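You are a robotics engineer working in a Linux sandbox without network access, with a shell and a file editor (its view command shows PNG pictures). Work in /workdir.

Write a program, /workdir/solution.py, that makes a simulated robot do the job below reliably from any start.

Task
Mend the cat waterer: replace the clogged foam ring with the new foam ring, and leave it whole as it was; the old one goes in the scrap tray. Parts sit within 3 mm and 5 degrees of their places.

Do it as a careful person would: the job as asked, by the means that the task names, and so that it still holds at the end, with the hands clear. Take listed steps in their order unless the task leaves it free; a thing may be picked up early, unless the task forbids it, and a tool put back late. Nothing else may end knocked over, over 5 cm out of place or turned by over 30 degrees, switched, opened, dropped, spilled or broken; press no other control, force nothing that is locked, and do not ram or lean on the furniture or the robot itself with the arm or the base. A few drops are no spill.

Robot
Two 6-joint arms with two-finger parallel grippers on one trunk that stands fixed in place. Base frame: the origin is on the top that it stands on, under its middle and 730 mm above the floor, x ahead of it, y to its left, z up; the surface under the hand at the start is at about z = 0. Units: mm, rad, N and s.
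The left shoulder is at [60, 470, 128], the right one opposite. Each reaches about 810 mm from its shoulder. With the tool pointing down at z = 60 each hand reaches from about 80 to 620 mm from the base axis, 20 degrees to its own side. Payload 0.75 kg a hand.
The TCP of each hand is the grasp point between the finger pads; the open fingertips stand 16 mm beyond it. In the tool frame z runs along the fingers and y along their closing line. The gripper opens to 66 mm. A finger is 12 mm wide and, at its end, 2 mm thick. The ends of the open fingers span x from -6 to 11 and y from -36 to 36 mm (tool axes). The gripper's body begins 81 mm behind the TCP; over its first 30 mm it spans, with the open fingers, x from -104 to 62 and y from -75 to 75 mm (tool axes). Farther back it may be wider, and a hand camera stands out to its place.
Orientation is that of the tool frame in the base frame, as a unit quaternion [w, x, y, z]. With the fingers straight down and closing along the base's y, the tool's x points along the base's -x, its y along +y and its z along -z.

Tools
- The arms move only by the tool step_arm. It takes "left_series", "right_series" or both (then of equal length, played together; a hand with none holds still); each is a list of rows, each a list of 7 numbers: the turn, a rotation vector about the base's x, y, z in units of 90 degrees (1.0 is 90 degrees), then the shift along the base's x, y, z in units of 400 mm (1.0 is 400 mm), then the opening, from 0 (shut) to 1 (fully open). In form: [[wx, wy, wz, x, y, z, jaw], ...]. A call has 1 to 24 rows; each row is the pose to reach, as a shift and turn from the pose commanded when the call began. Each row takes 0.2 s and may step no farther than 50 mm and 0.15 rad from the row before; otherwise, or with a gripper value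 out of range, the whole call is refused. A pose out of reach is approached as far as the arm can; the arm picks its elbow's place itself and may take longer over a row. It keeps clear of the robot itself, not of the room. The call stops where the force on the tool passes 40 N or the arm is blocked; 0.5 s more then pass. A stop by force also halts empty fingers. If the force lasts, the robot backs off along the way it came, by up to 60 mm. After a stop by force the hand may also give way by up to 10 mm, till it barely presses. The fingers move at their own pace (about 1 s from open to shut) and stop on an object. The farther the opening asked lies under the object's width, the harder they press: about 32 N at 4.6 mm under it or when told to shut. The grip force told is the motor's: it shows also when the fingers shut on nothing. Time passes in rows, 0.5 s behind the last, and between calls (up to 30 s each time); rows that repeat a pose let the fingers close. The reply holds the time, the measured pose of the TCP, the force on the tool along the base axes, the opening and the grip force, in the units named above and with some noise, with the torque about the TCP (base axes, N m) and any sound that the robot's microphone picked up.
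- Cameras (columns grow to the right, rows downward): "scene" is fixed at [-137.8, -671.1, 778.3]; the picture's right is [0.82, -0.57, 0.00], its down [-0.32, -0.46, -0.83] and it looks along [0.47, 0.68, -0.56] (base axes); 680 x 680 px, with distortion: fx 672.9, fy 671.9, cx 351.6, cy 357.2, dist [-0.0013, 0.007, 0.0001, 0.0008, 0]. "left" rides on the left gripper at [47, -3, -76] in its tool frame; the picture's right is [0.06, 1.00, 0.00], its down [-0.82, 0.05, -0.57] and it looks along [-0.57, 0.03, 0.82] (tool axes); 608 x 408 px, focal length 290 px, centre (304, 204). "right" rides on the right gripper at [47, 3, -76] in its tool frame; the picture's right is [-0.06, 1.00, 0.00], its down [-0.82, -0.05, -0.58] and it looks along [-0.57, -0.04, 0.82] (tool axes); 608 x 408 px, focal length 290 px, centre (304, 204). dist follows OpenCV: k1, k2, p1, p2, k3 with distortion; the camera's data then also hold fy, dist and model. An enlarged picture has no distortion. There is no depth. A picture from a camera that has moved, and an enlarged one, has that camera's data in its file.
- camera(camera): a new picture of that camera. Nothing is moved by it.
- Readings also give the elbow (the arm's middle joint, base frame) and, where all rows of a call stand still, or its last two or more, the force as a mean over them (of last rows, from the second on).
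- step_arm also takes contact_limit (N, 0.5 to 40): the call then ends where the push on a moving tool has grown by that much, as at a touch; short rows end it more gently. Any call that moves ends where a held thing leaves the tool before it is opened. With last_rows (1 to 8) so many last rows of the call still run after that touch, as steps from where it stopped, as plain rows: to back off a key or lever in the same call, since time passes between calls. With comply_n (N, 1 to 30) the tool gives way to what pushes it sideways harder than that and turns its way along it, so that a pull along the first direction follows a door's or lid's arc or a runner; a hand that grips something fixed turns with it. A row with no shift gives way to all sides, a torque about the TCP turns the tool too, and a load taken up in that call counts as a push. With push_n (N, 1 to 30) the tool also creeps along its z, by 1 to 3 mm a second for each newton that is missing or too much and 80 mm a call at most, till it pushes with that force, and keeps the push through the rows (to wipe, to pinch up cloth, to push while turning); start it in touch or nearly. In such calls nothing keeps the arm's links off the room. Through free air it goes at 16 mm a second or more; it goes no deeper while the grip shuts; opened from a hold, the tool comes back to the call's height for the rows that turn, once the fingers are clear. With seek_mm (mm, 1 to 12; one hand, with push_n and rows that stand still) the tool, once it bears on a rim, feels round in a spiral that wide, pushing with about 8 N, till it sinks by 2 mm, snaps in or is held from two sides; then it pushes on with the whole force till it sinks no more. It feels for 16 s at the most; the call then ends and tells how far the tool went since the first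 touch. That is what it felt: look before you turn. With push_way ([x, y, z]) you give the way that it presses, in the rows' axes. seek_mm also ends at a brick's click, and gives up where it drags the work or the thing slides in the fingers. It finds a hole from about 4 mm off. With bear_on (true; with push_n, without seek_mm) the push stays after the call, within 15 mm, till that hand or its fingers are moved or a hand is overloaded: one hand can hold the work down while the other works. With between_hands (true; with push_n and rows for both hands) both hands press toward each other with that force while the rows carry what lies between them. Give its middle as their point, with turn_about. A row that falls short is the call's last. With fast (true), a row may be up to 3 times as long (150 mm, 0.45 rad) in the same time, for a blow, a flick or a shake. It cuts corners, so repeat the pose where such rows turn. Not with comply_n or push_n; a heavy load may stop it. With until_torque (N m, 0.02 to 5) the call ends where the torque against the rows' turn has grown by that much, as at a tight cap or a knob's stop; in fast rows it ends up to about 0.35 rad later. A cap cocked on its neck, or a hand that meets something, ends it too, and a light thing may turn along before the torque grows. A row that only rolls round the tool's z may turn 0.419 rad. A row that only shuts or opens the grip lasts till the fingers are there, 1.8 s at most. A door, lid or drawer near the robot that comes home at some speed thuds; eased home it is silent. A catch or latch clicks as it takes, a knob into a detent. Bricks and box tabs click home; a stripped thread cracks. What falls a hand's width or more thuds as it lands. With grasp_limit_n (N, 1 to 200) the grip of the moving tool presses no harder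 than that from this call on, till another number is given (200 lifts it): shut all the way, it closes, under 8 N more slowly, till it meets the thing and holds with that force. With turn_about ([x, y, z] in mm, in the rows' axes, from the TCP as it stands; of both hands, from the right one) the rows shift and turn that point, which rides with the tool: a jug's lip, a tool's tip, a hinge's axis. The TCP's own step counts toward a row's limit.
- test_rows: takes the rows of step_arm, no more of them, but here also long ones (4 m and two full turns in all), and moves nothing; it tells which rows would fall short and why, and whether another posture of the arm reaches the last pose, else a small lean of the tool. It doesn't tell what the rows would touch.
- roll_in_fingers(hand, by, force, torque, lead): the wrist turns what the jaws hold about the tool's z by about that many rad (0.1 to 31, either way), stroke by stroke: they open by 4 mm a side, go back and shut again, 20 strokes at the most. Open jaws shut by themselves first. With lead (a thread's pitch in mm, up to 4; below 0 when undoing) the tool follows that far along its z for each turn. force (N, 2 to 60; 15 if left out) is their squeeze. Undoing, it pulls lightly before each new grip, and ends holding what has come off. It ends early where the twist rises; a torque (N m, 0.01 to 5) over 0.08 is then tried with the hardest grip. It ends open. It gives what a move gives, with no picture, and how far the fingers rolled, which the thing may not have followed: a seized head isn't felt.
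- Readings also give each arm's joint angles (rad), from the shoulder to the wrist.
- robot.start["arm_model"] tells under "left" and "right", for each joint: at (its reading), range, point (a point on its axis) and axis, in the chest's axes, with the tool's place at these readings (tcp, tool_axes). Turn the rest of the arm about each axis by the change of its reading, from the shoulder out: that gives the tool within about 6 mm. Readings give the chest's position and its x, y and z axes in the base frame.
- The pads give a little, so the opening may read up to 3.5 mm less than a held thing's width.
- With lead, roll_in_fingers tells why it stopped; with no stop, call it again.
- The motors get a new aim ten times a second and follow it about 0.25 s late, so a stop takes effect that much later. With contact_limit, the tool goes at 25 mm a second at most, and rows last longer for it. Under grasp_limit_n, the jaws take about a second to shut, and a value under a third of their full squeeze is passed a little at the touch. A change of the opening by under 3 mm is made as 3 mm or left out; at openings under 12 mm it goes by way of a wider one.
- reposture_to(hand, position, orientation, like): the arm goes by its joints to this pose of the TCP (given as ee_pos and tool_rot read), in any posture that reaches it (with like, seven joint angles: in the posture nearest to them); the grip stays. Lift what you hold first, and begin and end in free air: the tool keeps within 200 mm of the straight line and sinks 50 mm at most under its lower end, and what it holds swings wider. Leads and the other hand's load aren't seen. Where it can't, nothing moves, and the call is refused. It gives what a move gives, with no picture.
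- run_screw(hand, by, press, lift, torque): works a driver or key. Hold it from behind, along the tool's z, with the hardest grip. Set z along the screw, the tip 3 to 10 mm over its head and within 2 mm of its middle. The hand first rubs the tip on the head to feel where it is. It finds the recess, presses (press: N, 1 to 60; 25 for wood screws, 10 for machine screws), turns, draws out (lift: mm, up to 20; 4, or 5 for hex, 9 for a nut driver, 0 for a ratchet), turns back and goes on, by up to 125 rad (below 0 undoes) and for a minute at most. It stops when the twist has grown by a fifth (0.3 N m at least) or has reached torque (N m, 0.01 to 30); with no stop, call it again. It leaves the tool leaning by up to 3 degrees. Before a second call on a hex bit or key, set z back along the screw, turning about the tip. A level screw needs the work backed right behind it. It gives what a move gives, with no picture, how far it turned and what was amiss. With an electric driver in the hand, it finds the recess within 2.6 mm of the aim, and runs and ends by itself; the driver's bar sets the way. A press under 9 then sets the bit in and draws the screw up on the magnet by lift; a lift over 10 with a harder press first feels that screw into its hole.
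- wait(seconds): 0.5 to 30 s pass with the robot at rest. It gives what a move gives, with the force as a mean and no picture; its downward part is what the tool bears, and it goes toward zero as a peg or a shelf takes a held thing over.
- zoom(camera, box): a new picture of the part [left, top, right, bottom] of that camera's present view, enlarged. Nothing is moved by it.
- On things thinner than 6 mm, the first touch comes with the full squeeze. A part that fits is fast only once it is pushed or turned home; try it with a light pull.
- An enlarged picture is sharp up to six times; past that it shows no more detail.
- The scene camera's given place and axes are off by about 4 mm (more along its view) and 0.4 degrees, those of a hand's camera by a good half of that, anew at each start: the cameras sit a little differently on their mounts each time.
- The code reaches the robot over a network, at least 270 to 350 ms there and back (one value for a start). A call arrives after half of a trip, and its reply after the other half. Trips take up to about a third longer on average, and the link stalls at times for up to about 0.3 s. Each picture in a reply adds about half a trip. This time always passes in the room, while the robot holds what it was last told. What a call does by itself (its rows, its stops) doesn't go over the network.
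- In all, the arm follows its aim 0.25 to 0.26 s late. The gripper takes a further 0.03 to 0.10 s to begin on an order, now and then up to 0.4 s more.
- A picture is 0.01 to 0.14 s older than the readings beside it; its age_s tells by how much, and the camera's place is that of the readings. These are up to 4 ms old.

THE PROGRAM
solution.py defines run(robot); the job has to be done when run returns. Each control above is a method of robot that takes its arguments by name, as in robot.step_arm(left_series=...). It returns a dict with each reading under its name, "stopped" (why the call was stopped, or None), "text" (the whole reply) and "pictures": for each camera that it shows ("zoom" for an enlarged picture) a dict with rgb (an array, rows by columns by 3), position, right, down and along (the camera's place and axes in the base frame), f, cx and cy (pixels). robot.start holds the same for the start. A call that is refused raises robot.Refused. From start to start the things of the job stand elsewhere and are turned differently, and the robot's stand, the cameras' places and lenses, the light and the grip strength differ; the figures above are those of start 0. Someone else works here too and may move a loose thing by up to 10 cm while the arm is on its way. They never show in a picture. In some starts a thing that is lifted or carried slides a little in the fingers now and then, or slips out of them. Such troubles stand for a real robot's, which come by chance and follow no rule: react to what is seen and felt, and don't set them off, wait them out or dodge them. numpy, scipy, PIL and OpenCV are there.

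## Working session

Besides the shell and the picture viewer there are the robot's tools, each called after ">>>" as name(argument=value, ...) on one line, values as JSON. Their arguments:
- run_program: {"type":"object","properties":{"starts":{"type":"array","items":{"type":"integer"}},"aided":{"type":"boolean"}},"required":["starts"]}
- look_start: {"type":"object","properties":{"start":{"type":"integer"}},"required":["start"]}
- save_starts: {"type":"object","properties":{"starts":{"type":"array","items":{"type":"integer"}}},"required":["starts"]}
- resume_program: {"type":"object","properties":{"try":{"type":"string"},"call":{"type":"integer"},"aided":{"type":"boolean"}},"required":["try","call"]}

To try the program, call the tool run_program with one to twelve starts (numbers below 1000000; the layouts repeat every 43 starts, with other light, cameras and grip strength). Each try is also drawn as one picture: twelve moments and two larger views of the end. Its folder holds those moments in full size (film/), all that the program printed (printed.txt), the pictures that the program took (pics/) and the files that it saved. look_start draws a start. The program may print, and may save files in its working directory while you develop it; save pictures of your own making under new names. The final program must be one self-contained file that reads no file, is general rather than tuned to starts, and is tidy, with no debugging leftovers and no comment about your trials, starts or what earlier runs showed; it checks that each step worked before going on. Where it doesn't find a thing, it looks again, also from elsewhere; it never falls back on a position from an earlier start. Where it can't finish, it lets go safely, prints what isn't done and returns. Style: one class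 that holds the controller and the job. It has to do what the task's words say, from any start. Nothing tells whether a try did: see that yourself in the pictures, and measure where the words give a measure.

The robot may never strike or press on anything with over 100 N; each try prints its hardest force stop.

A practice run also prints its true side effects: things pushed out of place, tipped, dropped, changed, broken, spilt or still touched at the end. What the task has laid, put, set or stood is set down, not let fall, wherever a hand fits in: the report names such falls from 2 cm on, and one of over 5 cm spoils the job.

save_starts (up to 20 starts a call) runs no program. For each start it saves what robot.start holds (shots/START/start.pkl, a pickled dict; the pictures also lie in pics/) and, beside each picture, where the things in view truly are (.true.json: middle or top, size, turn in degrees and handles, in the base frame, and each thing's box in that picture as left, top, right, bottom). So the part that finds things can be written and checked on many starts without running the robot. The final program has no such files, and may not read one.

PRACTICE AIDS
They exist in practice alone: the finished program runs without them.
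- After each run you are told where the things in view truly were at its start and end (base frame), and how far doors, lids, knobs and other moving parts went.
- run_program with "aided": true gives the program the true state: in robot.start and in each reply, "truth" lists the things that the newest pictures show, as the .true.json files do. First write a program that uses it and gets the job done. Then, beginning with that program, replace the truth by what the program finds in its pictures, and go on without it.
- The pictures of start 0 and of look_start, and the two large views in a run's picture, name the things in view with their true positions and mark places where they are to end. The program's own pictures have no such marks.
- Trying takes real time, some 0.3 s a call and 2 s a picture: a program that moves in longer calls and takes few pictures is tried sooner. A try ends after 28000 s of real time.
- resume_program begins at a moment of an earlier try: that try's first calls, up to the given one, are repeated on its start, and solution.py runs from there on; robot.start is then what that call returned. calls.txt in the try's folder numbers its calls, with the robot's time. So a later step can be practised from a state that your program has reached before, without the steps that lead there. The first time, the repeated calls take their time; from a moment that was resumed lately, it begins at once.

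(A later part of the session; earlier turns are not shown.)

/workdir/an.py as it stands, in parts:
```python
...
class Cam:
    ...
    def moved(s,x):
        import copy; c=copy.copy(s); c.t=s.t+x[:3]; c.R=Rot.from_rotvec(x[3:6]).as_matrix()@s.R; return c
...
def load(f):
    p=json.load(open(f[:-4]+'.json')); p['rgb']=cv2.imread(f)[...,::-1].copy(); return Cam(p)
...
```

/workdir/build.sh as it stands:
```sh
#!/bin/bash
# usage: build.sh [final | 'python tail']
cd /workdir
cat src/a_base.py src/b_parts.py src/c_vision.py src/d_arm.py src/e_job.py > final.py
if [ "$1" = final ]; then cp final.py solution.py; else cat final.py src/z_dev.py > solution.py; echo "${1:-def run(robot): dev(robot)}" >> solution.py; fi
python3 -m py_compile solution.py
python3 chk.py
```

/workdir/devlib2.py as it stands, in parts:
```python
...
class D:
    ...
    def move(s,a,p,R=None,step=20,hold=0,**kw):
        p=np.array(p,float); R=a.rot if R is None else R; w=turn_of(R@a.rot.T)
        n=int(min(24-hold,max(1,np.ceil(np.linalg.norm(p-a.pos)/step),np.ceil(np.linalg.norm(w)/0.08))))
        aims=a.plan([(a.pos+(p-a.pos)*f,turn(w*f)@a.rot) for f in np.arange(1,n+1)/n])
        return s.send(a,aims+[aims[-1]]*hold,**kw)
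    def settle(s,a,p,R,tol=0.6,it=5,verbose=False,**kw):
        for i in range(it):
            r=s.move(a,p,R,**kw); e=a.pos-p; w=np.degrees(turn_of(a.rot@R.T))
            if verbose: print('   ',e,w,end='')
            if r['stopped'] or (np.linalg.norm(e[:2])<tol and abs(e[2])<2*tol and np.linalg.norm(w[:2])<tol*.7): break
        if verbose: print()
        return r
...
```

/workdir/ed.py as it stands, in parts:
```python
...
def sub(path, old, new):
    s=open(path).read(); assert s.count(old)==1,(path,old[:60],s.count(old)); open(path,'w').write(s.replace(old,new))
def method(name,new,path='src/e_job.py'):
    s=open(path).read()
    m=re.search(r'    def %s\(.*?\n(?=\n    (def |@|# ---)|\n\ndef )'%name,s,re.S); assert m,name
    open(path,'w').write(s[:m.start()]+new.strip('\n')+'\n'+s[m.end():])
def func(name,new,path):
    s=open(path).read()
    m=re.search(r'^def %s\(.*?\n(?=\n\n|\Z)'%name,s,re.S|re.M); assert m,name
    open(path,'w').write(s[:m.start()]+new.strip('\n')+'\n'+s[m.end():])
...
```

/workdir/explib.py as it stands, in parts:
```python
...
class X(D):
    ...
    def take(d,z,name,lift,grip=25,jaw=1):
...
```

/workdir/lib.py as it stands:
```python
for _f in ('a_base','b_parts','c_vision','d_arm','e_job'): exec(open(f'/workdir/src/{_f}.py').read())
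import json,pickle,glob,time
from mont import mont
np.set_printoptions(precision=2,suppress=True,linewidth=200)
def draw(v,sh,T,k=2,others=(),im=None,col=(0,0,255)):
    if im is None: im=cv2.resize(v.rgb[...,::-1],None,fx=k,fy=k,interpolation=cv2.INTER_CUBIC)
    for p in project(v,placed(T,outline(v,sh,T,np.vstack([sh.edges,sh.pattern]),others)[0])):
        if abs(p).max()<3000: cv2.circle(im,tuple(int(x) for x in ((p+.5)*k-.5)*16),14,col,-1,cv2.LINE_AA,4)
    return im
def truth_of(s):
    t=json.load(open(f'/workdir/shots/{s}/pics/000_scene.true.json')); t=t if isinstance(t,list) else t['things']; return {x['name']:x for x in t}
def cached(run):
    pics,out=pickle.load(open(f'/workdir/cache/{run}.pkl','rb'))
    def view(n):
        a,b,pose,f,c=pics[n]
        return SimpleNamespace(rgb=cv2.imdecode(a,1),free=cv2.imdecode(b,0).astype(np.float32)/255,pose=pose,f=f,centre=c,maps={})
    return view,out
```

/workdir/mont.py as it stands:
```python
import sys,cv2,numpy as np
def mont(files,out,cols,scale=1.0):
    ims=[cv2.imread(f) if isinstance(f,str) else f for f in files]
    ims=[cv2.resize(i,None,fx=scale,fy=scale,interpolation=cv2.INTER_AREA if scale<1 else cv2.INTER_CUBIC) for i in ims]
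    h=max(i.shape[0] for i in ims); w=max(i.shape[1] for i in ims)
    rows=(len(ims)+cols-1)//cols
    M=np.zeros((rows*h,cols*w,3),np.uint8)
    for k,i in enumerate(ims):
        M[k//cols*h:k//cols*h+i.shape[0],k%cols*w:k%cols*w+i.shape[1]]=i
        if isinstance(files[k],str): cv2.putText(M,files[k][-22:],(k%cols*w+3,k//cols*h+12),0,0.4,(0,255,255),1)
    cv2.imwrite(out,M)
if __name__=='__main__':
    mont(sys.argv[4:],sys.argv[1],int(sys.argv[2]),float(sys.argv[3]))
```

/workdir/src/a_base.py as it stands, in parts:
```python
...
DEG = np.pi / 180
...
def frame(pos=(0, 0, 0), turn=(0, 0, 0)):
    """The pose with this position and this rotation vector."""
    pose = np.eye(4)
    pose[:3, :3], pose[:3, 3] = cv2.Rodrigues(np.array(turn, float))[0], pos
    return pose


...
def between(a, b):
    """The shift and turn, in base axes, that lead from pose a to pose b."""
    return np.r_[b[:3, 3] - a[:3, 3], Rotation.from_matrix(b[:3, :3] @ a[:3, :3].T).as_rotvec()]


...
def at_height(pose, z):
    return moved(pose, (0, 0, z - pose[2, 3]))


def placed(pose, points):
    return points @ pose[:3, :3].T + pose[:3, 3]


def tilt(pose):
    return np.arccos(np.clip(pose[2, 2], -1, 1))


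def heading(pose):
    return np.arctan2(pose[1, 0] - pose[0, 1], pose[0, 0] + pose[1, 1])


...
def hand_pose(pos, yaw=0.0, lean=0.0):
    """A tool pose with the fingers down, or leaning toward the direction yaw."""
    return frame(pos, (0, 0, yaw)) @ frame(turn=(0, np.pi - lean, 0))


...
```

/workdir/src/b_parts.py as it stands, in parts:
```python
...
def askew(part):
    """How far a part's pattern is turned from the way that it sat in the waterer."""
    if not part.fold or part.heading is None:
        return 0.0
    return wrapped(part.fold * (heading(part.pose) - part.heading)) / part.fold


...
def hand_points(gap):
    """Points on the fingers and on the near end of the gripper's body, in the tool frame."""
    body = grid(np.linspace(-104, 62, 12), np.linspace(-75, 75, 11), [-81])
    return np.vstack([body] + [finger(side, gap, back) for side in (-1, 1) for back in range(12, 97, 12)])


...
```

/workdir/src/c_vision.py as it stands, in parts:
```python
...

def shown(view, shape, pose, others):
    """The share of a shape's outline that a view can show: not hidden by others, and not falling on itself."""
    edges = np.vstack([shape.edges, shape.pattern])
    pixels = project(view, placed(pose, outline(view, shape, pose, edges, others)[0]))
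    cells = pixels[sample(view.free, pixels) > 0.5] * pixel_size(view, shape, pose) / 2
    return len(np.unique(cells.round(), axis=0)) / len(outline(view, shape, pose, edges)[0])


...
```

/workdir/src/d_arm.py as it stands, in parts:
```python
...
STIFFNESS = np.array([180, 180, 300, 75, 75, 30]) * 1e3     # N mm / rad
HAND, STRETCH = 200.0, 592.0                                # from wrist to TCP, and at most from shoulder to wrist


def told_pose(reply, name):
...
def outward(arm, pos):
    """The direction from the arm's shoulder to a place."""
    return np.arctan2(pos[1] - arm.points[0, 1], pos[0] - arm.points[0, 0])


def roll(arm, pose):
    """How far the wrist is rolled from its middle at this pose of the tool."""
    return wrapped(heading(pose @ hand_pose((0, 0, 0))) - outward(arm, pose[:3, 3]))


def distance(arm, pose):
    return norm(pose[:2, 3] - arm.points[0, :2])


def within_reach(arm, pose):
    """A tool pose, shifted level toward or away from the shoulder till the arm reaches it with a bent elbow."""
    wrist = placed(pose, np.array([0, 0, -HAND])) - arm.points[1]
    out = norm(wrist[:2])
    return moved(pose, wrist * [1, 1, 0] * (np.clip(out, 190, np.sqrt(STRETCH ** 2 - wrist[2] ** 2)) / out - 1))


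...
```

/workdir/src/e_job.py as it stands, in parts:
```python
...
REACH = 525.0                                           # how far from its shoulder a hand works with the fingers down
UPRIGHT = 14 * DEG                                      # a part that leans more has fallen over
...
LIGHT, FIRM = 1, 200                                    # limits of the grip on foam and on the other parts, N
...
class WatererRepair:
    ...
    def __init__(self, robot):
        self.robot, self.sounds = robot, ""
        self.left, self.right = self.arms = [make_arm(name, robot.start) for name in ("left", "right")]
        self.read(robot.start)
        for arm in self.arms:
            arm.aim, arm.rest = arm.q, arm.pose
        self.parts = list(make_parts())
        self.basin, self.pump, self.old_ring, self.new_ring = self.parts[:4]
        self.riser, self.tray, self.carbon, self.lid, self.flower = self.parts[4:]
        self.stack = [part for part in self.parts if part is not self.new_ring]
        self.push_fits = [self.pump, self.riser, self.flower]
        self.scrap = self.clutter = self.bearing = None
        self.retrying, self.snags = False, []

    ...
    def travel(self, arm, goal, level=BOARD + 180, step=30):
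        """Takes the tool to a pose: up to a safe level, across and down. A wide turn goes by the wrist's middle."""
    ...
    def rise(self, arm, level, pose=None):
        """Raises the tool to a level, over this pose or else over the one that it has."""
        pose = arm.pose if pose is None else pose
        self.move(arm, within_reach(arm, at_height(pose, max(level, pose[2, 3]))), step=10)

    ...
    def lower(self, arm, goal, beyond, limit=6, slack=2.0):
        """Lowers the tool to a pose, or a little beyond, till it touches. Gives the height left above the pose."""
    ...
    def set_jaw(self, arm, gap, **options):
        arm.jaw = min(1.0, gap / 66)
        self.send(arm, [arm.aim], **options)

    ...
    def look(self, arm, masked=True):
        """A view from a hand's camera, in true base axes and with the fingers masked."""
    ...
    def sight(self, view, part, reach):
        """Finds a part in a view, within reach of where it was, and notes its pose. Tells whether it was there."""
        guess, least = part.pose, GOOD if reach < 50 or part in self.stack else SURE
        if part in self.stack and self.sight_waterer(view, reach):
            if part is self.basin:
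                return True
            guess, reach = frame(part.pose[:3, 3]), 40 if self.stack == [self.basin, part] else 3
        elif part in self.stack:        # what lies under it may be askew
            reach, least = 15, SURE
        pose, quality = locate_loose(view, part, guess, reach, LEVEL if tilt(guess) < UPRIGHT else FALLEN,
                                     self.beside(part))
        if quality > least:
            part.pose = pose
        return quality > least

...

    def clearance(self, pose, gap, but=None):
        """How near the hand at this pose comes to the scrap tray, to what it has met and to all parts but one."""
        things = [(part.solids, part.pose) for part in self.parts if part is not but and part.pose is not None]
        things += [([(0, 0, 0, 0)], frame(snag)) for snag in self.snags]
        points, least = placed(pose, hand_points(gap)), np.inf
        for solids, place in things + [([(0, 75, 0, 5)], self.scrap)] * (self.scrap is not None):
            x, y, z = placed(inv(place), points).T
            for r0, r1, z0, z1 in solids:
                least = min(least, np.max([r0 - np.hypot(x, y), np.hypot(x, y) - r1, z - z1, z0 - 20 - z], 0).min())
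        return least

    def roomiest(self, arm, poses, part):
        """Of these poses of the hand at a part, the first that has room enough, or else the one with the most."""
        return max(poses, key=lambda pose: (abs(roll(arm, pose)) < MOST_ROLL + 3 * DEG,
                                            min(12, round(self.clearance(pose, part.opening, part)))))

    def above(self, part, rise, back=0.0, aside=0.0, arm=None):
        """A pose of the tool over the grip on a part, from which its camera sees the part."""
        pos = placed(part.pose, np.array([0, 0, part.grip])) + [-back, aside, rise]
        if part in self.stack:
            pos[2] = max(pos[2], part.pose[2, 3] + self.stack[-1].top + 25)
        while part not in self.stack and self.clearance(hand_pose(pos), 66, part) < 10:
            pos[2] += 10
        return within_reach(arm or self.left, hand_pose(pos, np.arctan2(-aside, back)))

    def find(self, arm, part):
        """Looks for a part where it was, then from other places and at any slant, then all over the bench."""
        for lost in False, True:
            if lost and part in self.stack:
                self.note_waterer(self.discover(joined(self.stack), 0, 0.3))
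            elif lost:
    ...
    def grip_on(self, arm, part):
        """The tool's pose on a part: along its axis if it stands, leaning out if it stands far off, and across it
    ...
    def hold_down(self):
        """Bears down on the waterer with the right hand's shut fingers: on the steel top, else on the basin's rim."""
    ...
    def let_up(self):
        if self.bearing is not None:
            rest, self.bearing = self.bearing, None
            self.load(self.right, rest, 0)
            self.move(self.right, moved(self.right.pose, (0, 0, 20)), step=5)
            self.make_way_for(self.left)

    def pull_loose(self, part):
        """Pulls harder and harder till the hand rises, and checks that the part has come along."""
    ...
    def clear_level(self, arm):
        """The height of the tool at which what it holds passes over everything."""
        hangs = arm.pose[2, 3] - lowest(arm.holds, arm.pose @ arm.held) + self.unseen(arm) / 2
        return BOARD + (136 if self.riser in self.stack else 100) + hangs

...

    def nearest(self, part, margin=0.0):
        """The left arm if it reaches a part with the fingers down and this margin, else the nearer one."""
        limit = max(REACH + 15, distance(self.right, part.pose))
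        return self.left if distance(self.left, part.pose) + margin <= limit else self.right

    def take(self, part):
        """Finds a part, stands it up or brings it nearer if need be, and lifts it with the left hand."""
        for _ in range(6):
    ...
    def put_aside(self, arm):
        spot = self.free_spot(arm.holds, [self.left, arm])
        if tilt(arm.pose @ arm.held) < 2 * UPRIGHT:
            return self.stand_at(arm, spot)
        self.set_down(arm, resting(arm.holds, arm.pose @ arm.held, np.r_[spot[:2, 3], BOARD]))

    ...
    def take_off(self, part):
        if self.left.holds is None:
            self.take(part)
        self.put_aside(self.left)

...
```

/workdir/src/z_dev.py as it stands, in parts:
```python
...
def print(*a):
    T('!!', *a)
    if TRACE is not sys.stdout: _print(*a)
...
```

```bash
cd /workdir && cat > vw.py <<'EOF'
import sys,pickle,cv2
from mont import mont
ims=[]
for a in sys.argv[1:]:
    run,ns=a.split(':'); log=pickle.load(open(f'runs/{run}/log.pkl','rb'))
    for n in ns.split(','):
        n=int(n)
        while not log[n][2].get('pictures'): n+=1
        for k,p in log[n][2]['pictures'].items():
            im=cv2.imdecode(p['png'],1)[...,::-1].copy()
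            if k=='scene': im=cv2.resize(im,(408,408))
            cv2.putText(im,f'{run} {n} {k}',(3,14),0,.5,(0,255,255),1); ims.append(im); break
mont(ims,'o.png',2)
EOF
sed -n 359,362p runs/056_start77/trace.txt | cut -c1-150; grep -n "^22[3] " runs/056_start93/trace.txt | cut -c100-500; sed -n 384,470p runs/056_start96/trace.txt | grep -v "  see .* q 0.[0-3]" | cut -c1-200 | head -40; python3 vw.py 056_start77:315,319 056_start93:222,0
```

```text
!! DROP carbon filter on [-16.  19.]
301 L put_on/take/grasp/set_jaw [344.5 167.1 165.7] F [-1.58, 1.54, -0.61] gap 65.9 0.2 
302 L put_on/take/grasp/move [345.9 166.5 206.5] F [-0.38, -0.14, -2.52] gap 65.9 0.1 
!! The carbon filter slipped from the fingers.
0 0.2  left hand out of reach, approached as far as the arm can: row 5 (row 5: the arm would meet the robot's body; short by 14.0 mm and 0.0 rad)
!! DROP riser tube off [  -1. -108.]
262 L take_off/take/grasp/set_jaw [363.1  96.4 188. ] F [-0.37, 0.53, -0.31] gap 65.9 0.0 
263 L take_off/take/grasp/move [364.5  96.3 230.6] F [-3.74, 4.36, -2.15] gap 65.9 0.1 
!! The riser tube slipped from the fingers.
264 L withdraw/set_jaw [364.5  96.3 230.6] F [-3.69, 4.92, -3.0] gap 65.9 0.1 
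265 L withdraw/rise/move [365.5  96.4 232.3] F [-3.37, 3.98, -3.06] gap 65.9 0.0 
266 R withdraw/set_jaw [ 315.9 -123.4  249.9] F [2.0, 1.8, 0.02] gap 65.5 0.0 
267 R withdraw/rise/move [ 316.6 -124.9  249.6] F [0.46, 1.67, -0.01] gap 65.5 0.2 
268 L take_off/take/find/travel/move [319.8  97.4 163.3] F [1.31, -2.11, 0.94] gap 65.9 0.2 
269   see locate riser tube [373.5 182.7 -22.8] [-0.3 -3.   1.9] q 0.40 err [ 35.3 156.1  32.6] true yaw 27.0 tilt 102
270 L take_off/take/find/travel/move [291.4  93.  255.1] F [-0.5, 0.15, -1.91] gap 65.9 0.2 
271   see locate riser tube [381.  218.9 -29.3] [-0.   0.   1.8] q 0.45 err [ 47.  191.9  26.2] true yaw 27.0 tilt 102
271   see locate riser tube [379.2 217.3 -27.2] [-1.2  1.5  1.7] q 0.46 err [ 47.2 192.   28.3] true yaw 27.0 tilt 102
272 L take_off/take/find/travel/move [291.4 178.8 233.5] F [2.35, -3.51, 1.77] gap 65.9 0.0 
274 L take_off/take/find/travel/move [290.9  18.9 217.7] F [-3.3, 6.74, -3.28] gap 65.9 0.1 
275   see locate riser tube [265.   -9.8 -23.2] [ 1.4 -1.4  1.9] q 0.42 err [-71.  -38.8  32.3] true yaw 27.0 tilt 102
276 L take_off/take/find/travel/move [192.3  93.2 277.2] F [1.87, -4.2, 1.85] gap 65.9 0.1 
277   locate_fallen riser tube [(array([341.2,  27.6,  21.3]), 103), (array([577.5, 123.8,  46.1]), 39), (array([576.3,  83. ,  59. ]), 37)] ([334.0, 27.0, 25.0], 102)
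278 L take_off/take/find/sight_fallen/travel/move [315.1   7.9  78.7] F [0.62, -1.27, 1.53] gap 65.9 0.1 
279   see locate riser tube [349.9 106.7  38.9] [55.8 -6.2  9.8] q 0.70 err [ 7.2  1.3 -2.3] true yaw 27.0 tilt 102
!! The riser tube has fallen over.
!! The left arm does not reach that far.
280 L withdraw/set_jaw [315.1   7.9  78.7] F [0.39, -1.22, 1.5] gap 65.9 0.0 
281 L withdraw/rise/move [317.2   3.4 185.6] F [-3.52, 6.64, -3.01] gap 65.9 0.1 
282 R withdraw/set_jaw [ 316.6 -125.   249.6] F [0.89, 1.29, -0.12] gap 65.5 0.1 
283 R withdraw/rise/move [ 316.6 -125.   249.6] F [1.61, 2.18, 0.77] gap 65.5 0.1 
284 L take_off/take/find/travel/move [297.3   1.8 109.3] F [3.21, -6.19, 0.3] gap 65.9 0.1 
285   see locate riser tube [349.7 106.7  38.2] [55.8 -5.7 10.5] q 0.75 err [ 7.7  1.2 -2.9] true yaw 27.0 tilt 102
!! The riser tube has fallen over.
!! The left arm does not reach that far.
286 L withdraw/set_jaw [297.3   1.8 109.3] F [3.43, -6.22, 0.82] gap 65.9 0.1 
287 L withdraw/rise/move [297.2   0.9 186.9] F [-3.23, 6.22, -2.86] gap 65.9 0.1 
288 R withdraw/set_jaw [ 316.6 -125.   249.6] F [2.22, 2.23, 1.04] gap 65.5 0.2 
289 R withdraw/rise/move [ 316.6 -125.   249.6] F [2.0, 2.13, 0.94] gap 65.5 0.1 
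290 L take_off/take/find/travel/move [299.6   2.2 107.6] F [0.38, -1.65, 0.98] gap 65.9 0.1 
291   see locate riser tube [349.7 106.5  38.4] [55.8 -5.9 10.3] q 0.75 err [ 7.4  1.1 -2.8] true yaw 27.0 tilt 102
!! The riser tube has fallen over.
!! The left arm does not reach that far.
292 L withdraw/set_jaw [300.    2.4 107.6] F [-1.18, 1.75, -0.12] gap 65.9 0.0 
293 L withdraw/rise/move [300.5   2.1 188.6] F [-3.08, 6.57, -2.71] gap 65.9 0.0 
```

View /workdir/o.png

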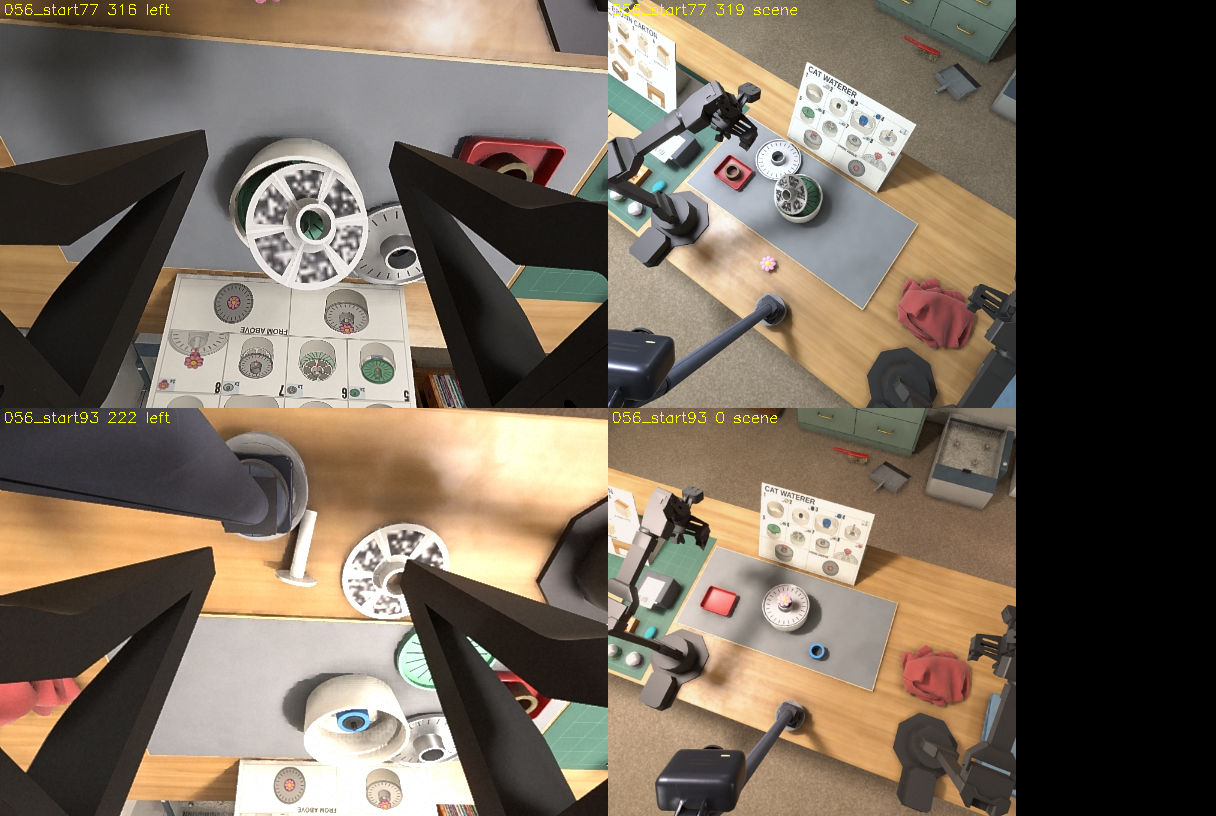

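```bash
cd /workdir && cat > po.py <<'EOF'
import pickle,numpy as np
log=pickle.load(open('runs/056_start93/log.pkl','rb'))
def hit(p,u,v,z):
    d=np.array(p['along'])+(u-p['cx'])/p['f']*np.array(p['right'])+(v-p['cy'])/p['f']*np.array(p['down']); o=np.array(p['position']); return (o+d*(z-o[2])/d[2]).round()
p=log[222][2]['pictures']['left']; print(p['position'])
for u,v in (265,77),(307,80),(262,131),(262,25): print(hit(p,u,v,8))
p=log[0][2]['pictures']['scene']; k=680/408
print(hit(p,(791-608)*k,(716-408)*k,8))
EOF
python3 po.py; sed -n 66,230p runs/056_start96/trace.txt | grep "steel top\|!!\|grasp" | cut -c1-170 | head -50
```

```text
[-62.9  41.4 354.7]
[-14.   4.   8.]
[-13.  51.   8.]
[47. -1.  8.]
[-63.   2.   8.]
[ 3. -1.  8.]
!! DROP steel top off [25. 42.]
58 L take_off/take/grasp/set_jaw [389.8 245.7 167.3] F [2.08, -1.78, -0.98] gap 65.9 0.1 
59 L take_off/take/grasp/move [391.7 244.3 208.1] F [-0.2, 0.33, -2.06] gap 65.9 0.1 
!! The steel top slipped from the fingers.
65   see locate steel top [388.2 226.2 -54.9] [-0. -0.  2.] q 0.25 err [-24.8 -68.8 -45.9] true yaw -85.0 tilt 40
65   see locate steel top [393.1 224.7 -58.6] [-0.3  1.2  3.8] q 0.26 err [-18.1 -69.8 -49.6] true yaw -85.0 tilt 40
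65   see locate steel top [453.7 174.6 -55.1] [-0.1 -0.2 -1.1] q 0.19 err [  40.5 -120.3  -46.1] true yaw -85.0 tilt 40
65   see locate steel top [377.  179.6 -58. ] [-0.   0.  -7.4] q 0.00 err [ -36.  -115.4  -49. ] true yaw -85.0 tilt 40
67   see locate steel top [396.8 227.6 -55.3] [-0.   0.   3.8] q 0.12 err [-16.2 -67.4 -46.3] true yaw -85.0 tilt 40
67   see locate steel top [390.7 219.8 -56.1] [-0.7  0.1  0.3] q 0.31 err [-22.2 -74.3 -47.1] true yaw -85.0 tilt 40
67   see locate steel top [462.3 149.8 -54.7] [ 0.  -0.   1.2] q 0.18 err [  49.3 -145.2  -45.7] true yaw -85.0 tilt 40
67   see locate steel top [457.7 150.8 -49.5] [-0.5 -0.5  0.4] q 0.17 err [  44.  -143.4  -40.5] true yaw -85.0 tilt 40
69   see locate steel top [388.1 231.5 -55. ] [ 0.   0.  -2.1] q 0.12 err [-24.9 -63.5 -46. ] true yaw -85.0 tilt 40
69   see locate steel top [388.7 231.4 -50.8] [ 1.4 -1.  -1.8] q 0.14 err [-25.7 -65.6 -41.9] true yaw -85.0 tilt 40
69   see locate steel top [364.2 200.2 -55.1] [-0.  -0.  -7.4] q 0.28 err [-48.8 -94.8 -46.1] true yaw -85.0 tilt 40
69   see locate steel top [366.  196.7 -58.6] [ -1.1  -0.9 -22.5] q 0.30 err [-48.3 -96.7 -49.7] true yaw -85.0 tilt 40
71   see locate steel top [389.6 244.4 -55. ] [-0.   0.   0.1] q 0.00 err [-23.4 -50.6 -46. ] true yaw -85.0 tilt 40
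71   see locate steel top [389.6 244.4 -55. ] [-0.   0.   0.1] q 0.00 err [-23.4 -50.6 -46. ] true yaw -85.0 tilt 40
71   see locate steel top [420.3 211.6 -55.5] [ 0.   0.  -8.3] q 0.24 err [  7.4 -83.4 -46.5] true yaw -85.0 tilt 40
71   see locate steel top [430.6 218.3 -62.7] [0.1 1.1 2.9] q 0.26 err [ 19.1 -76.9 -53.7] true yaw -85.0 tilt 40
73   see locate steel top [407.  262.3 -54.7] [ 0.   0.  -2.9] q 0.10 err [ -6.  -32.7 -45.7] true yaw -85.0 tilt 40
73   see locate steel top [410.2 264.5 -45.6] [ 2.  -1.5  3.7] q 0.14 err [ -5.  -33.3 -36.6] true yaw -85.0 tilt 40
73   see locate steel top [425.8 187.9 -56.4] [ 0.1  0.1 -7.4] q 0.53 err [  13.  -107.2  -47.4] true yaw -85.0 tilt 40
73   see locate steel top [430.3 181.8 -61.9] [ 4.8  1.4 -7.4] q 0.62 err [  19.3 -120.1  -53.2] true yaw -85.0 tilt 40
74 L take_off/take/grasp/travel/move [435.8 174.3  97.4] F [0.6, -0.69, 1.48] gap 65.9 0.1 
75   see locate steel top [422.7 195.3 -63.3] [ 4.9  1.4 -9.1] q 0.10 err [  11.7 -106.7  -54.6] true yaw -85.0 tilt 40
75   see locate steel top [424.5 194.4 -51.8] [  4.9   1.7 -10.6] q 0.11 err [  13.9 -107.5  -43.2] true yaw -85.0 tilt 40
!! The steel top is no longer where it was.
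81   see locate steel top [416.4 196.8 -63.4] [ 4.9  1.5 -7.9] q 0.13 err [   5.6 -105.1  -54.7] true yaw -85.0 tilt 40
81   see locate steel top [414.4 197.4 -72.4] [  7.3   1.8 -12.3] q 0.15 err [   4.  -108.   -64.1] true yaw -85.0 tilt 40
81   see locate steel top [371.  229.1 -59.8] [  5.1   1.3 -10.9] q 0.24 err [-40.  -73.2 -51.2] true yaw -85.0 tilt 40
81   see locate steel top [371.4 216.9 -49.3] [ 6.3  3.  -2.8] q 0.26 err [-37.4 -87.1 -40.9] true yaw -85.0 tilt 40
83   see locate steel top [422.8 192.9 -61.5] [ 4.9  1.3 -1.2] q 0.13 err [  11.7 -109.   -52.8] true yaw -85.0 tilt 40
83   see locate steel top [411.5 198.7 -69.1] [ 7.5  2.6 -9.7] q 0.16 err [   2.3 -107.   -60.9] true yaw -85.0 tilt 40
83   see locate steel top [374.1 214.2 -58.9] [ 4.9  1.5 -4.5] q 0.27 err [-36.7 -87.8 -50.2] true yaw -85.0 tilt 40
83   see locate steel top [376.7 212.2 -62.8] [-0.4  0.9 -8. ] q 0.36 err [-35.  -82.2 -53.8] true yaw -85.0 tilt 40
85   see locate steel top [418.9 173.6 -61.5] [ 4.8  1.4 -1.4] q 0.14 err [   8.  -128.2  -52.8] true yaw -85.0 tilt 40
85   see locate steel top [418.  173.1 -61.1] [ 4.2  1.8 -1.5] q 0.15 err [   7.6 -127.8  -52.3] true yaw -85.0 tilt 40
85   see locate steel top [387.  144.9 -62.6] [  5.    1.4 -13.6] q 0.21 err [ -24.  -157.2  -54. ] true yaw -85.0 tilt 40
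85   see locate steel top [389.9 137.4 -71. ] [  6.4   2.3 -10.1] q 0.20 err [ -19.8 -166.7  -62.6] true yaw -85.0 tilt 40
87   see locate steel top [417.7 196.  -61.4] [ 4.9  1.4 -5.9] q 0.12 err [   6.7 -105.9  -52.7] true yaw -85.0 tilt 40
87   see locate steel top [416.4 182.6 -73.7] [ 4.1  1.2 -7.1] q 0.11 err [   5.1 -118.2  -64.9] true yaw -85.0 tilt 40
87   see locate steel top [376.2 245.2 -61.3] [  4.8   1.4 -15.5] q 0.26 err [-34.7 -56.7 -52.6] true yaw -85.0 tilt 40
87   see locate steel top [373.3 232.8 -46.7] [ 0.5 -1.  -5.6] q 0.32 err [-41.1 -62.9 -37.8] true yaw -85.0 tilt 40
89   see locate steel top [417.1 196.8 -61.6] [ 4.8  1.3 -0.4] q 0.16 err [   5.9 -105.1  -52.9] true yaw -85.0 tilt 40
89   see locate steel top [412.1 197.6 -53.5] [ 4.9  1.3 -0.9] q 0.19 err [   1.  -104.4  -44.9] true yaw -85.0 tilt 40
89   see locate steel top [391.1 214.4 -59.5] [ 4.7  1.1 -8.8] q 0.30 err [-20.2 -87.3 -50.8] true yaw -85.0 tilt 40
89   see locate steel top [392.7 203.4 -50.1] [-2.7 -2.5 -7.7] q 0.37 err [-23.9 -87.7 -41.3] true yaw -85.0 tilt 40
89   locate_fallen steel top [(array([498.1, 152.8,  68.5]), 41)] ([413.0, 295.0, 73.0], 40)
91   see locate steel top [455.6 158.9  -1.3] [ -0.2  37.5 -15.7] q 0.12 err [  96.3 -135.8  -12.3] true yaw -85.0 tilt 40
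```

```bash
cd /workdir && sed -n 66,260p runs/056_start96/trace.txt | grep "steel top.* q 0.[4-9]\|!!\|fallen steel" | cut -c1-190 | head -30; cat > t96.py <<'EOF'
from lib import *
log=pickle.load(open('runs/056_start96/log.pkl','rb'))
ims=[cv2.imdecode(log[n][2]['pictures']['left']['png'],1)[...,::-1] for n in (67,69,73,89)]
mont(ims,'o.png',2)
EOF
python3 t96.py
```

```text
!! DROP steel top off [25. 42.]
!! The steel top slipped from the fingers.
73   see locate steel top [425.8 187.9 -56.4] [ 0.1  0.1 -7.4] q 0.53 err [  13.  -107.2  -47.4] true yaw -85.0 tilt 40
73   see locate steel top [430.3 181.8 -61.9] [ 4.8  1.4 -7.4] q 0.62 err [  19.3 -120.1  -53.2] true yaw -85.0 tilt 40
!! The steel top is no longer where it was.
89   locate_fallen steel top [(array([498.1, 152.8,  68.5]), 41)] ([413.0, 295.0, 73.0], 40)
98   see locate steel top [390.6 217.3 -48.4] [-0.   0.7  7. ] q 0.47 err [-21.4 -77.7 -39.4] true yaw -85.0 tilt 40
108   see locate steel top [422.8 194.8 -52.4] [ 4.3  6.2 -0.5] q 0.63 err [  18.6 -106.4  -44.1] true yaw -85.0 tilt 40
!! The steel top is no longer where it was.
117   see locate steel top [404.6 208.7 -54.9] [ 4.2  9.5 -7.5] q 0.40 err [   4.2 -100.2  -43.2] true yaw -87.0 tilt 37
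121   see locate steel top [389.1 160.8 -51. ] [  6.7   9.2 -16. ] q 0.65 err [ -11.7 -151.8  -39.6] true yaw -87.0 tilt 37
!! The steel top is no longer where it was.
129   see locate steel top [387.8 206.  -47.6] [  6.8   7.9 -39.7] q 0.41 err [ -14.8 -106.8  -36. ] true yaw -87.0 tilt 37
131   see locate steel top [381.1 205.3 -46. ] [  5.6   7.3 -31.2] q 0.42 err [ -22.5 -105.7  -34.1] true yaw -87.0 tilt 37
137   see locate steel top [428.8 212.8 -58.6] [  9.7   7.7 -40.5] q 0.71 err [  25.9 -104.   -47.5] true yaw -87.0 tilt 37
!! The steel top is no longer where it was.
153   locate_fallen steel top [(array([437.3, 310.8,  63.9]), 32), (array([508. , 150.7,  62.5]), 43), (array([510.1, 275.3,  59.7]), 43)] ([433.0, 307.0, 65.0], 32)
155   see locate steel top [410.6 275.8  -4.9] [-24.7  17.9   0.4] q 0.73 err [ 3.3  4.1 -0.4] true yaw -102.0 tilt 32
```

View /workdir/o.png

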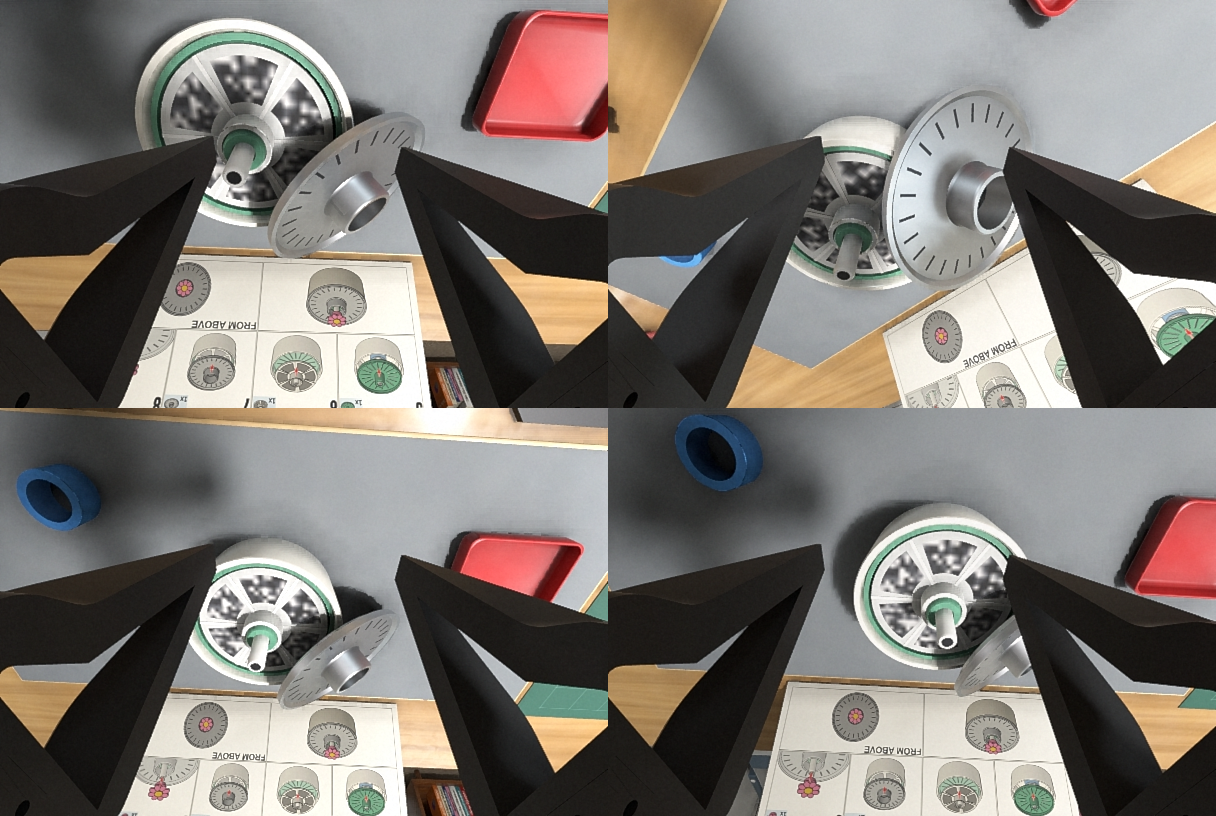

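```bash
cd /workdir && grep -n "beside\|snags\|MOST_ROLL\|self.above(" src/e_job.py | cut -c1-170; cat ed.py; cat src/a_base.py | sed -n 1,90p
```

```text
7:MOST_ROLL = 160 * DEG                                   # a wrist that is rolled farther comes too near its end
36:        self.retrying, self.snags = False, []
172:    def beside(self, *parts):
207:                                     self.beside(part))
226:            self.travel(arm, self.above(part, 70, 20, arm=arm))
235:        things += [([(0, 0, 0, 0)], frame(snag)) for snag in self.snags]
245:        return max(poses, key=lambda pose: (abs(roll(arm, pose)) < MOST_ROLL + 3 * DEG,
266:                self.travel(arm, self.above(part, rise, back, aside, arm))
393:            yaw = ahead + np.clip(wrapped(np.arctan2(part.pose[1, 2], part.pose[0, 2]) - ahead), -MOST_ROLL, MOST_ROLL)
462:            hover = at_height(grip, self.above(part, 45)[2, 3])
471:            self.snags += [placed(arm.pose, finger(side, arm.gap, 0)).mean(0) for side in (-1, 1)]
537:        self.rise(arm, self.above(part, 55)[2, 3])
693:        self.snags = []
import re
def sub(path, old, new):
    s=open(path).read(); assert s.count(old)==1,(path,old[:60],s.count(old)); open(path,'w').write(s.replace(old,new))
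def method(name,new,path='src/e_job.py'):
    s=open(path).read()
    m=re.search(r'    def %s\(.*?\n(?=\n    (def |@|# ---)|\n\ndef )'%name,s,re.S); assert m,name
    open(path,'w').write(s[:m.start()]+new.strip('\n')+'\n'+s[m.end():])
def func(name,new,path):
    s=open(path).read()
    m=re.search(r'^def %s\(.*?\n(?=\n\n|\Z)'%name,s,re.S|re.M); assert m,name
    open(path,'w').write(s[:m.start()]+new.strip('\n')+'\n'+s[m.end():])
A,B,C,D,E=['src/'+n+'.py' for n in ('a_base','b_parts','c_vision','d_arm','e_job')]
import contextlib
import itertools
from types import SimpleNamespace

import cv2
import numpy as np
from numpy.linalg import inv, norm
from scipy.optimize import least_squares
from scipy.spatial.transform import Rotation

DEG = np.pi / 180
PAD = 3.0   # the middle of the finger pads lies this far along the tool's x from the TCP


# ---------------------------------------------------------------- poses (4 x 4 matrices)

def frame(pos=(0, 0, 0), turn=(0, 0, 0)):
    """The pose with this position and this rotation vector."""
    pose = np.eye(4)
    pose[:3, :3], pose[:3, 3] = cv2.Rodrigues(np.array(turn, float))[0], pos
    return pose


def frame_of_axes(pos, axes):
    """The pose with this position and these x, y and z axes."""
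    return frame(pos, Rotation.from_matrix(np.transpose(axes)).as_rotvec())


def between(a, b):
    """The shift and turn, in base axes, that lead from pose a to pose b."""
    return np.r_[b[:3, 3] - a[:3, 3], Rotation.from_matrix(b[:3, :3] @ a[:3, :3].T).as_rotvec()]


def moved(pose, shift, turn=(0, 0, 0)):
    """A pose after a shift and a turn about its own origin, both in base axes."""
    out = frame(turn=turn) @ pose
    out[:3, 3] = pose[:3, 3] + shift
    return out


def at_height(pose, z):
    return moved(pose, (0, 0, z - pose[2, 3]))


def placed(pose, points):
    return points @ pose[:3, :3].T + pose[:3, 3]


def tilt(pose):
    return np.arccos(np.clip(pose[2, 2], -1, 1))


def heading(pose):
    return np.arctan2(pose[1, 0] - pose[0, 1], pose[0, 0] + pose[1, 1])


def wrapped(angle):
    return (angle + np.pi) % (2 * np.pi) - np.pi


def hand_pose(pos, yaw=0.0, lean=0.0):
    """A tool pose with the fingers down, or leaning toward the direction yaw."""
    return frame(pos, (0, 0, yaw)) @ frame(turn=(0, np.pi - lean, 0))


def grid(*axes):
    return np.stack(np.meshgrid(*axes, indexing="ij"), -1).reshape(-1, len(axes))


def span(reach, step):
    count = int(np.ceil(reach / step))
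    return np.linspace(-reach, reach, 2 * count + 1)
```

```bash
cd /workdir && cat > e3.py <<'EOF'
from ed import *
sub(E, '''MOST_ROLL = 160 * DEG                                   # a wrist that is rolled farther comes too near its end
''', '''POST = 25.0                                             # radius of the robot's post, which stands at the origin
''')
sub(D, '''at most from shoulder to wrist
''', '''at most from shoulder to wrist
MOST_ROLL = 160 * DEG                                       # a wrist that is rolled farther comes too near its end
''')
func('within_reach', '''
def to_wrist(arm, pose):
    """The way from the shoulder to the wrist at this pose of the tool."""
    return placed(pose, np.array([0, 0, -HAND])) - arm.points[1]


def attains(arm, pose):
    """Whether the arm gets to this pose of the tool, and some way above it."""
    return abs(roll(arm, pose)) < MOST_ROLL + 3 * DEG and norm(to_wrist(arm, pose) + [0, 0, 45]) < STRETCH


def within_reach(arm, pose):
    """A tool pose, shifted level toward or away from the shoulder till the arm reaches it with a bent elbow."""
    wrist = to_wrist(arm, pose)
    out = norm(wrist[:2])
    return moved(pose, wrist * [1, 1, 0] * (np.clip(out, 190, np.sqrt(STRETCH ** 2 - wrist[2] ** 2)) / out - 1))
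''', D)
sub(E, 'self.retrying, self.snags = False, []', 'self.retrying, self.failed_grips = False, []')
sub(E, '        self.snags = []\n', '        self.failed_grips = []\n')
method('beside', '''
    def beside(self, part, reach=np.inf):
        """The solids and poses of the other parts within reach of one."""
        return [(other.solids, other.pose) for other in self.parts if other is not part and other.pose is not None
                and norm(other.pose[:2, 3] - part.pose[:2, 3]) < reach]
''')
sub(E, '''                                     self.beside(part))
        if quality > least:
            part.pose = pose
        return quality > least
''', '''                                     self.beside(part, 60))
        covered = part not in self.stack and shown(view, part, pose, self.beside(part)) < 0.4 * shown(view, part, pose)
        if quality <= least or covered:
            return False
        part.pose = pose
        return True
''')
sub(C, 'def shown(view, shape, pose, others):', 'def shown(view, shape, pose, others=()):')
method('clearance', '''
    def clearance(self, pose, gap, but):
        """How near the hand at this pose comes to the scrap tray and to all parts but one."""
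        points, least = placed(pose, hand_points(gap)), np.inf
        for solids, place in self.beside(but) + [([(0, 75, 0, 5)], self.scrap)] * (self.scrap is not None):
            x, y, z = placed(inv(place), points).T
            for r0, r1, z0, z1 in solids:
                least = min(least, np.max([r0 - np.hypot(x, y), np.hypot(x, y) - r1, z - z1, z0 - 20 - z], 0).min())
        return least
''')
method('roomiest', '''
    def roomiest(self, arm, poses, part):
        """Of these poses of the hand at a part, the first that has room enough and has not failed, or else the best."""
        def merit(pose):
            to_post = norm(placed(pose, hand_points(66))[:, :2], axis=1).min() - POST
            room = round(min(12, to_post, self.clearance(pose, part.opening, part)))
            failures = sum(norm(between(pose, grip) / [9, 9, 9, 0.2, 0.2, 0.2]) < 1 for grip in self.failed_grips)
            return attains(arm, pose), room - 15 * failures
        return max(poses, key=merit)
''')
method('above', '''
    def above(self, part, rise, back=0.0, aside=0.0, arm=None):
        """A pose of the tool over the grip on a part, from which its camera sees the part. It looks along x, or from
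        the side of its shoulder where the robot's post is in the way."""
        arm, grip = arm or self.left, placed(part.pose, np.array([0, 0, part.grip]))
        ahead = outward(arm, grip) if grip[0] - back < 80 and abs(grip[1]) < 160 else 0.0
        pos = placed(frame(grip, (0, 0, ahead)), np.array([-back, aside, rise]))
        yaw = ahead + np.arctan2(-aside, back)
        if part in self.stack:
            pos[2] = max(pos[2], part.pose[2, 3] + self.stack[-1].top + 25)
        while part not in self.stack and self.clearance(hand_pose(pos, yaw), 66, part) < 10:
            pos[2] += 10
        return within_reach(arm, hand_pose(pos, yaw))
''')
method('grasp', '''
    def close_on(self, arm, part):
        """Looks at a part again from right above, and shuts the fingers on it. Gives the pose of the grip."""
        for _ in range(3):
            before, grip = part.pose, self.grip_on(arm, part)
            hover = at_height(grip, self.above(part, 45)[2, 3])
            self.travel(arm, hover, max(arm.pose[2, 3], hover[2, 3]))
            if not self.sight(self.look(arm), part, 15):
                raise InterruptedError(f"The {part.name} is no longer where it was")
            if norm(between(before, part.pose)[:3]) < 5:
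                break
        goal, arm.jaw = self.grip_on(arm, part), part.opening / 66
        self.settle(arm, at_height(goal, hover[2, 3] - 16), 1.5)
        if self.lower(arm, goal, 0, limit=8) > 3:
            raise InterruptedError(f"The fingers met something on their way round the {part.name}")
        self.settle(arm, goal, 1.3)
        self.set_jaw(arm, 0, grasp_limit_n=LIGHT if part.soft else FIRM)
        if not -6 < part.width - arm.gap < (0.6 * part.width if part.soft or tilt(part.pose) > UPRIGHT else 6):
            raise InterruptedError(f"The grip on the {part.name} failed")
        arm.holds, arm.held, arm.gripped = part, inv(arm.pose) @ part.pose, arm.gap
        return goal

    def grasp(self, arm, part):
        """Grips a part that has just been found, and lifts it clear."""
        fast = part in self.stack and part in self.push_fits
        if fast:
            self.hold_down()
        try:
            goal = self.close_on(arm, part)
        except InterruptedError:
            self.failed_grips.append(self.grip_on(arm, part))
            raise
        if fast:
            self.pull_loose(part)
        if part in self.stack:
            self.stack.remove(part)
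            part.heading = heading(part.pose) - askew(part)
            if self.riser in self.stack and tilt(part.pose) > 4 * DEG:      # a cocked disc would drag the tube along
                goal = frame(self.basin.pose[:3, 3], (0, 0, part.heading)) @ inv(arm.held)
                goal = at_height(goal, arm.pose[2, 3] + 5)
                self.move(arm, goal, step=2, contact_limit=10)
        self.rise(arm, self.clear_level(arm), moved(goal, (0, 0, 25)))
        self.let_up()
''')
method('nearest', '''
    def nearest(self, part, margin=0.0):
        """The left arm if it reaches a part with the fingers down and this margin, else the nearer one."""
        grip = part.pose @ frame((0, 0, part.grip))
        limit = max(REACH + 15, distance(self.right, grip))
        return self.left if distance(self.left, grip) + margin <= limit else self.right
''')
sub(E, '''        if part in self.stack:
            self.take(part)
        for arm in self.arms:
            if arm.holds:
                self.put_aside(arm)
''', '''        for arm in self.arms:
            if arm.holds:
                self.put_aside(arm)
        if norm(between(part.pose, self.basin.pose)[:2]) < self.basin.room:
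            self.take_off(part)
''')
EOF
python3 e3.py && ./build.sh 'def run(robot): resumed(robot, ["056_start77","056_start93","056_start96","053_start83"], steps=1)'; sed -n 246,256p runs/056_start93/trace.txt | cut -c1-100;  sed -n 362,368p runs/056_start77/trace.txt | cut -c1-100
```

```text
!! DROP riser tube on [-203. -109.]
205 L put_on/take/grasp/set_jaw [157.   45.8 193.6] F [0.95, -4.93, 1.2] gap 66.0 0.1  heard: thud
206 L put_on/take/grasp/move [157.   46.6 231.9] F [-0.8, 4.38, -1.64] gap 66.0 0.1 
!! The riser tube slipped from the fingers.
207 L withdraw/set_jaw [157.   46.6 231.9] F [-0.85, 4.44, -2.05] gap 66.0 0.0 
208 L withdraw/rise/move [156.7  46.3 235. ] F [-1.01, 3.63, -2.13] gap 66.0 0.1 
209 R withdraw/set_jaw [ 312.7 -172.2  248.2] F [0.26, -0.1, -0.34] gap 66.0 0.1 
210 R withdraw/rise/move [ 312.8 -172.1  248.2] F [0.86, 0.38, 1.07] gap 66.0 0.0 
211 L put_on/find/travel/move [319.1 156.7 137. ] F [0.07, -0.13, 1.26] gap 66.0 0.1 
212   see locate waterer [360.1 155.3   8. ] [0.1 0.1 0. ] q 0.61 err [ 0.1  5.3 -1. ] true yaw -90.
212   see refine waterer [360.  155.2   7.8] [0.1 0.2 0.1] q 0.63 err [ 0.1  5.1 -1.2] true yaw -90.
!! The carbon filter slipped from the fingers.
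303 L withdraw/set_jaw [345.9 166.5 206.5] F [-0.31, 0.26, -2.36] gap 65.9 0.0 
304 L withdraw/rise/move [346.1 166.8 206.6] F [-0.77, 0.72, -1.81] gap 65.9 0.1 
305 R withdraw/set_jaw [ 313.2 -180.8  245.2] F [0.33, -0.1, -0.08] gap 65.9 0.0 
306 R withdraw/rise/move [ 313.3 -181.1  245. ] F [-0.61, -0.64, 0.06] gap 65.9 0.1 
307 L put_on/find/travel/move [321.1 148.5 181.2] F [0.28, -0.65, 1.43] gap 65.9 0.0 
308   see locate waterer [361.2 148.    8. ] [-0.  0.  0.] q 0.00 err [ 1.2 -2.  -1. ] true yaw -90.
```

>>> resume_program(try="056_start77", call=306, aided=true)

```text
start 77: the program ran to its end; ended at 937 s after 72 calls; force stops 0; side effects: none; picture: runs/057_start77/film.png
truly, at the start (base frame, mm): new foam ring middle [250.0, -52.0, 25.0], turned 59.0 degrees; filter tray middle [360.0, 150.0, 77.0], turned -90.0 degrees; carbon filter middle [360.0, 150.0, 77.0], turned -90.0 degrees; steel top middle [360.0, 150.0, 91.0], turned -90.0 degrees; riser tube middle [360.0, 150.0, 90.0], turned -90.0 degrees; flower spout middle [360.0, 150.0, 131.0], turned -90.0 degrees; scrap top [310.0, 420.0, 13.0], turned -90.0 degrees; red shorts middle [304.0, -429.0, 34.0], its own corners (two of the hem, then the upper outer ends) [[258.0, -419.0, 1.0], [267.0, -548.0, 1.0], [371.0, -547.0, 5.0], [397.0, -399.0, 2.0]], the middle of its top edge [324.0, -505.0, 1.0], 18% lying open; scrap tray middle [310.0, 420.0, 22.0], turned -90.0 degrees; waterer basin middle [360.0, 150.0, 44.0], turned -90.0 degrees; grey project board middle [360.0, 150.0, 5.0], turned -90.0 degrees; address label middle [240.0, 660.0, 77.0], turned -90.0 degrees; cat waterer leaflet middle [657.0, 150.0, 133.0], turned -90.0 degrees; label feeder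 middle [266.0, 660.0, 40.0], turned -90.0 degrees
truly, at the end (base frame, mm): filter tray middle [361.0, 150.0, 77.0], turned -92.0 degrees; carbon filter middle [361.0, 150.0, 77.0], turned -30.0 degrees; steel top middle [453.0, 317.0, 27.0], turned -89.0 degrees; riser tube middle [361.0, 150.0, 90.0], turned -91.0 degrees; flower spout middle [115.0, 103.0, 14.0], turned 32.0 degrees; clogged foam ring middle [308.0, 419.0, 29.0], turned -90.0 degrees; scrap top [310.0, 420.0, 13.0], turned -90.0 degrees; waterer basin middle [361.0, 150.0, 44.0], turned -90.0 degrees; grey project board middle [360.0, 150.0, 5.0], turned -90.0 degrees; scrap tray middle [310.0, 420.0, 22.0], turned -90.0 degrees; red shorts middle [304.0, -429.0, 34.0], its own corners (two of the hem, then the upper outer ends) [[258.0, -419.0, 1.0], [267.0, -548.0, 1.0], [371.0, -547.0, 5.0], [397.0, -399.0, 2.0]], the middle of its top edge [324.0, -505.0, 1.0], 18% lying open; cat waterer leaflet middle [657.0, 150.0, 133.0], turned -90.0 degrees
The carbon filter has fallen over.
The waterer is mended.
calls 378 time 936.5
```

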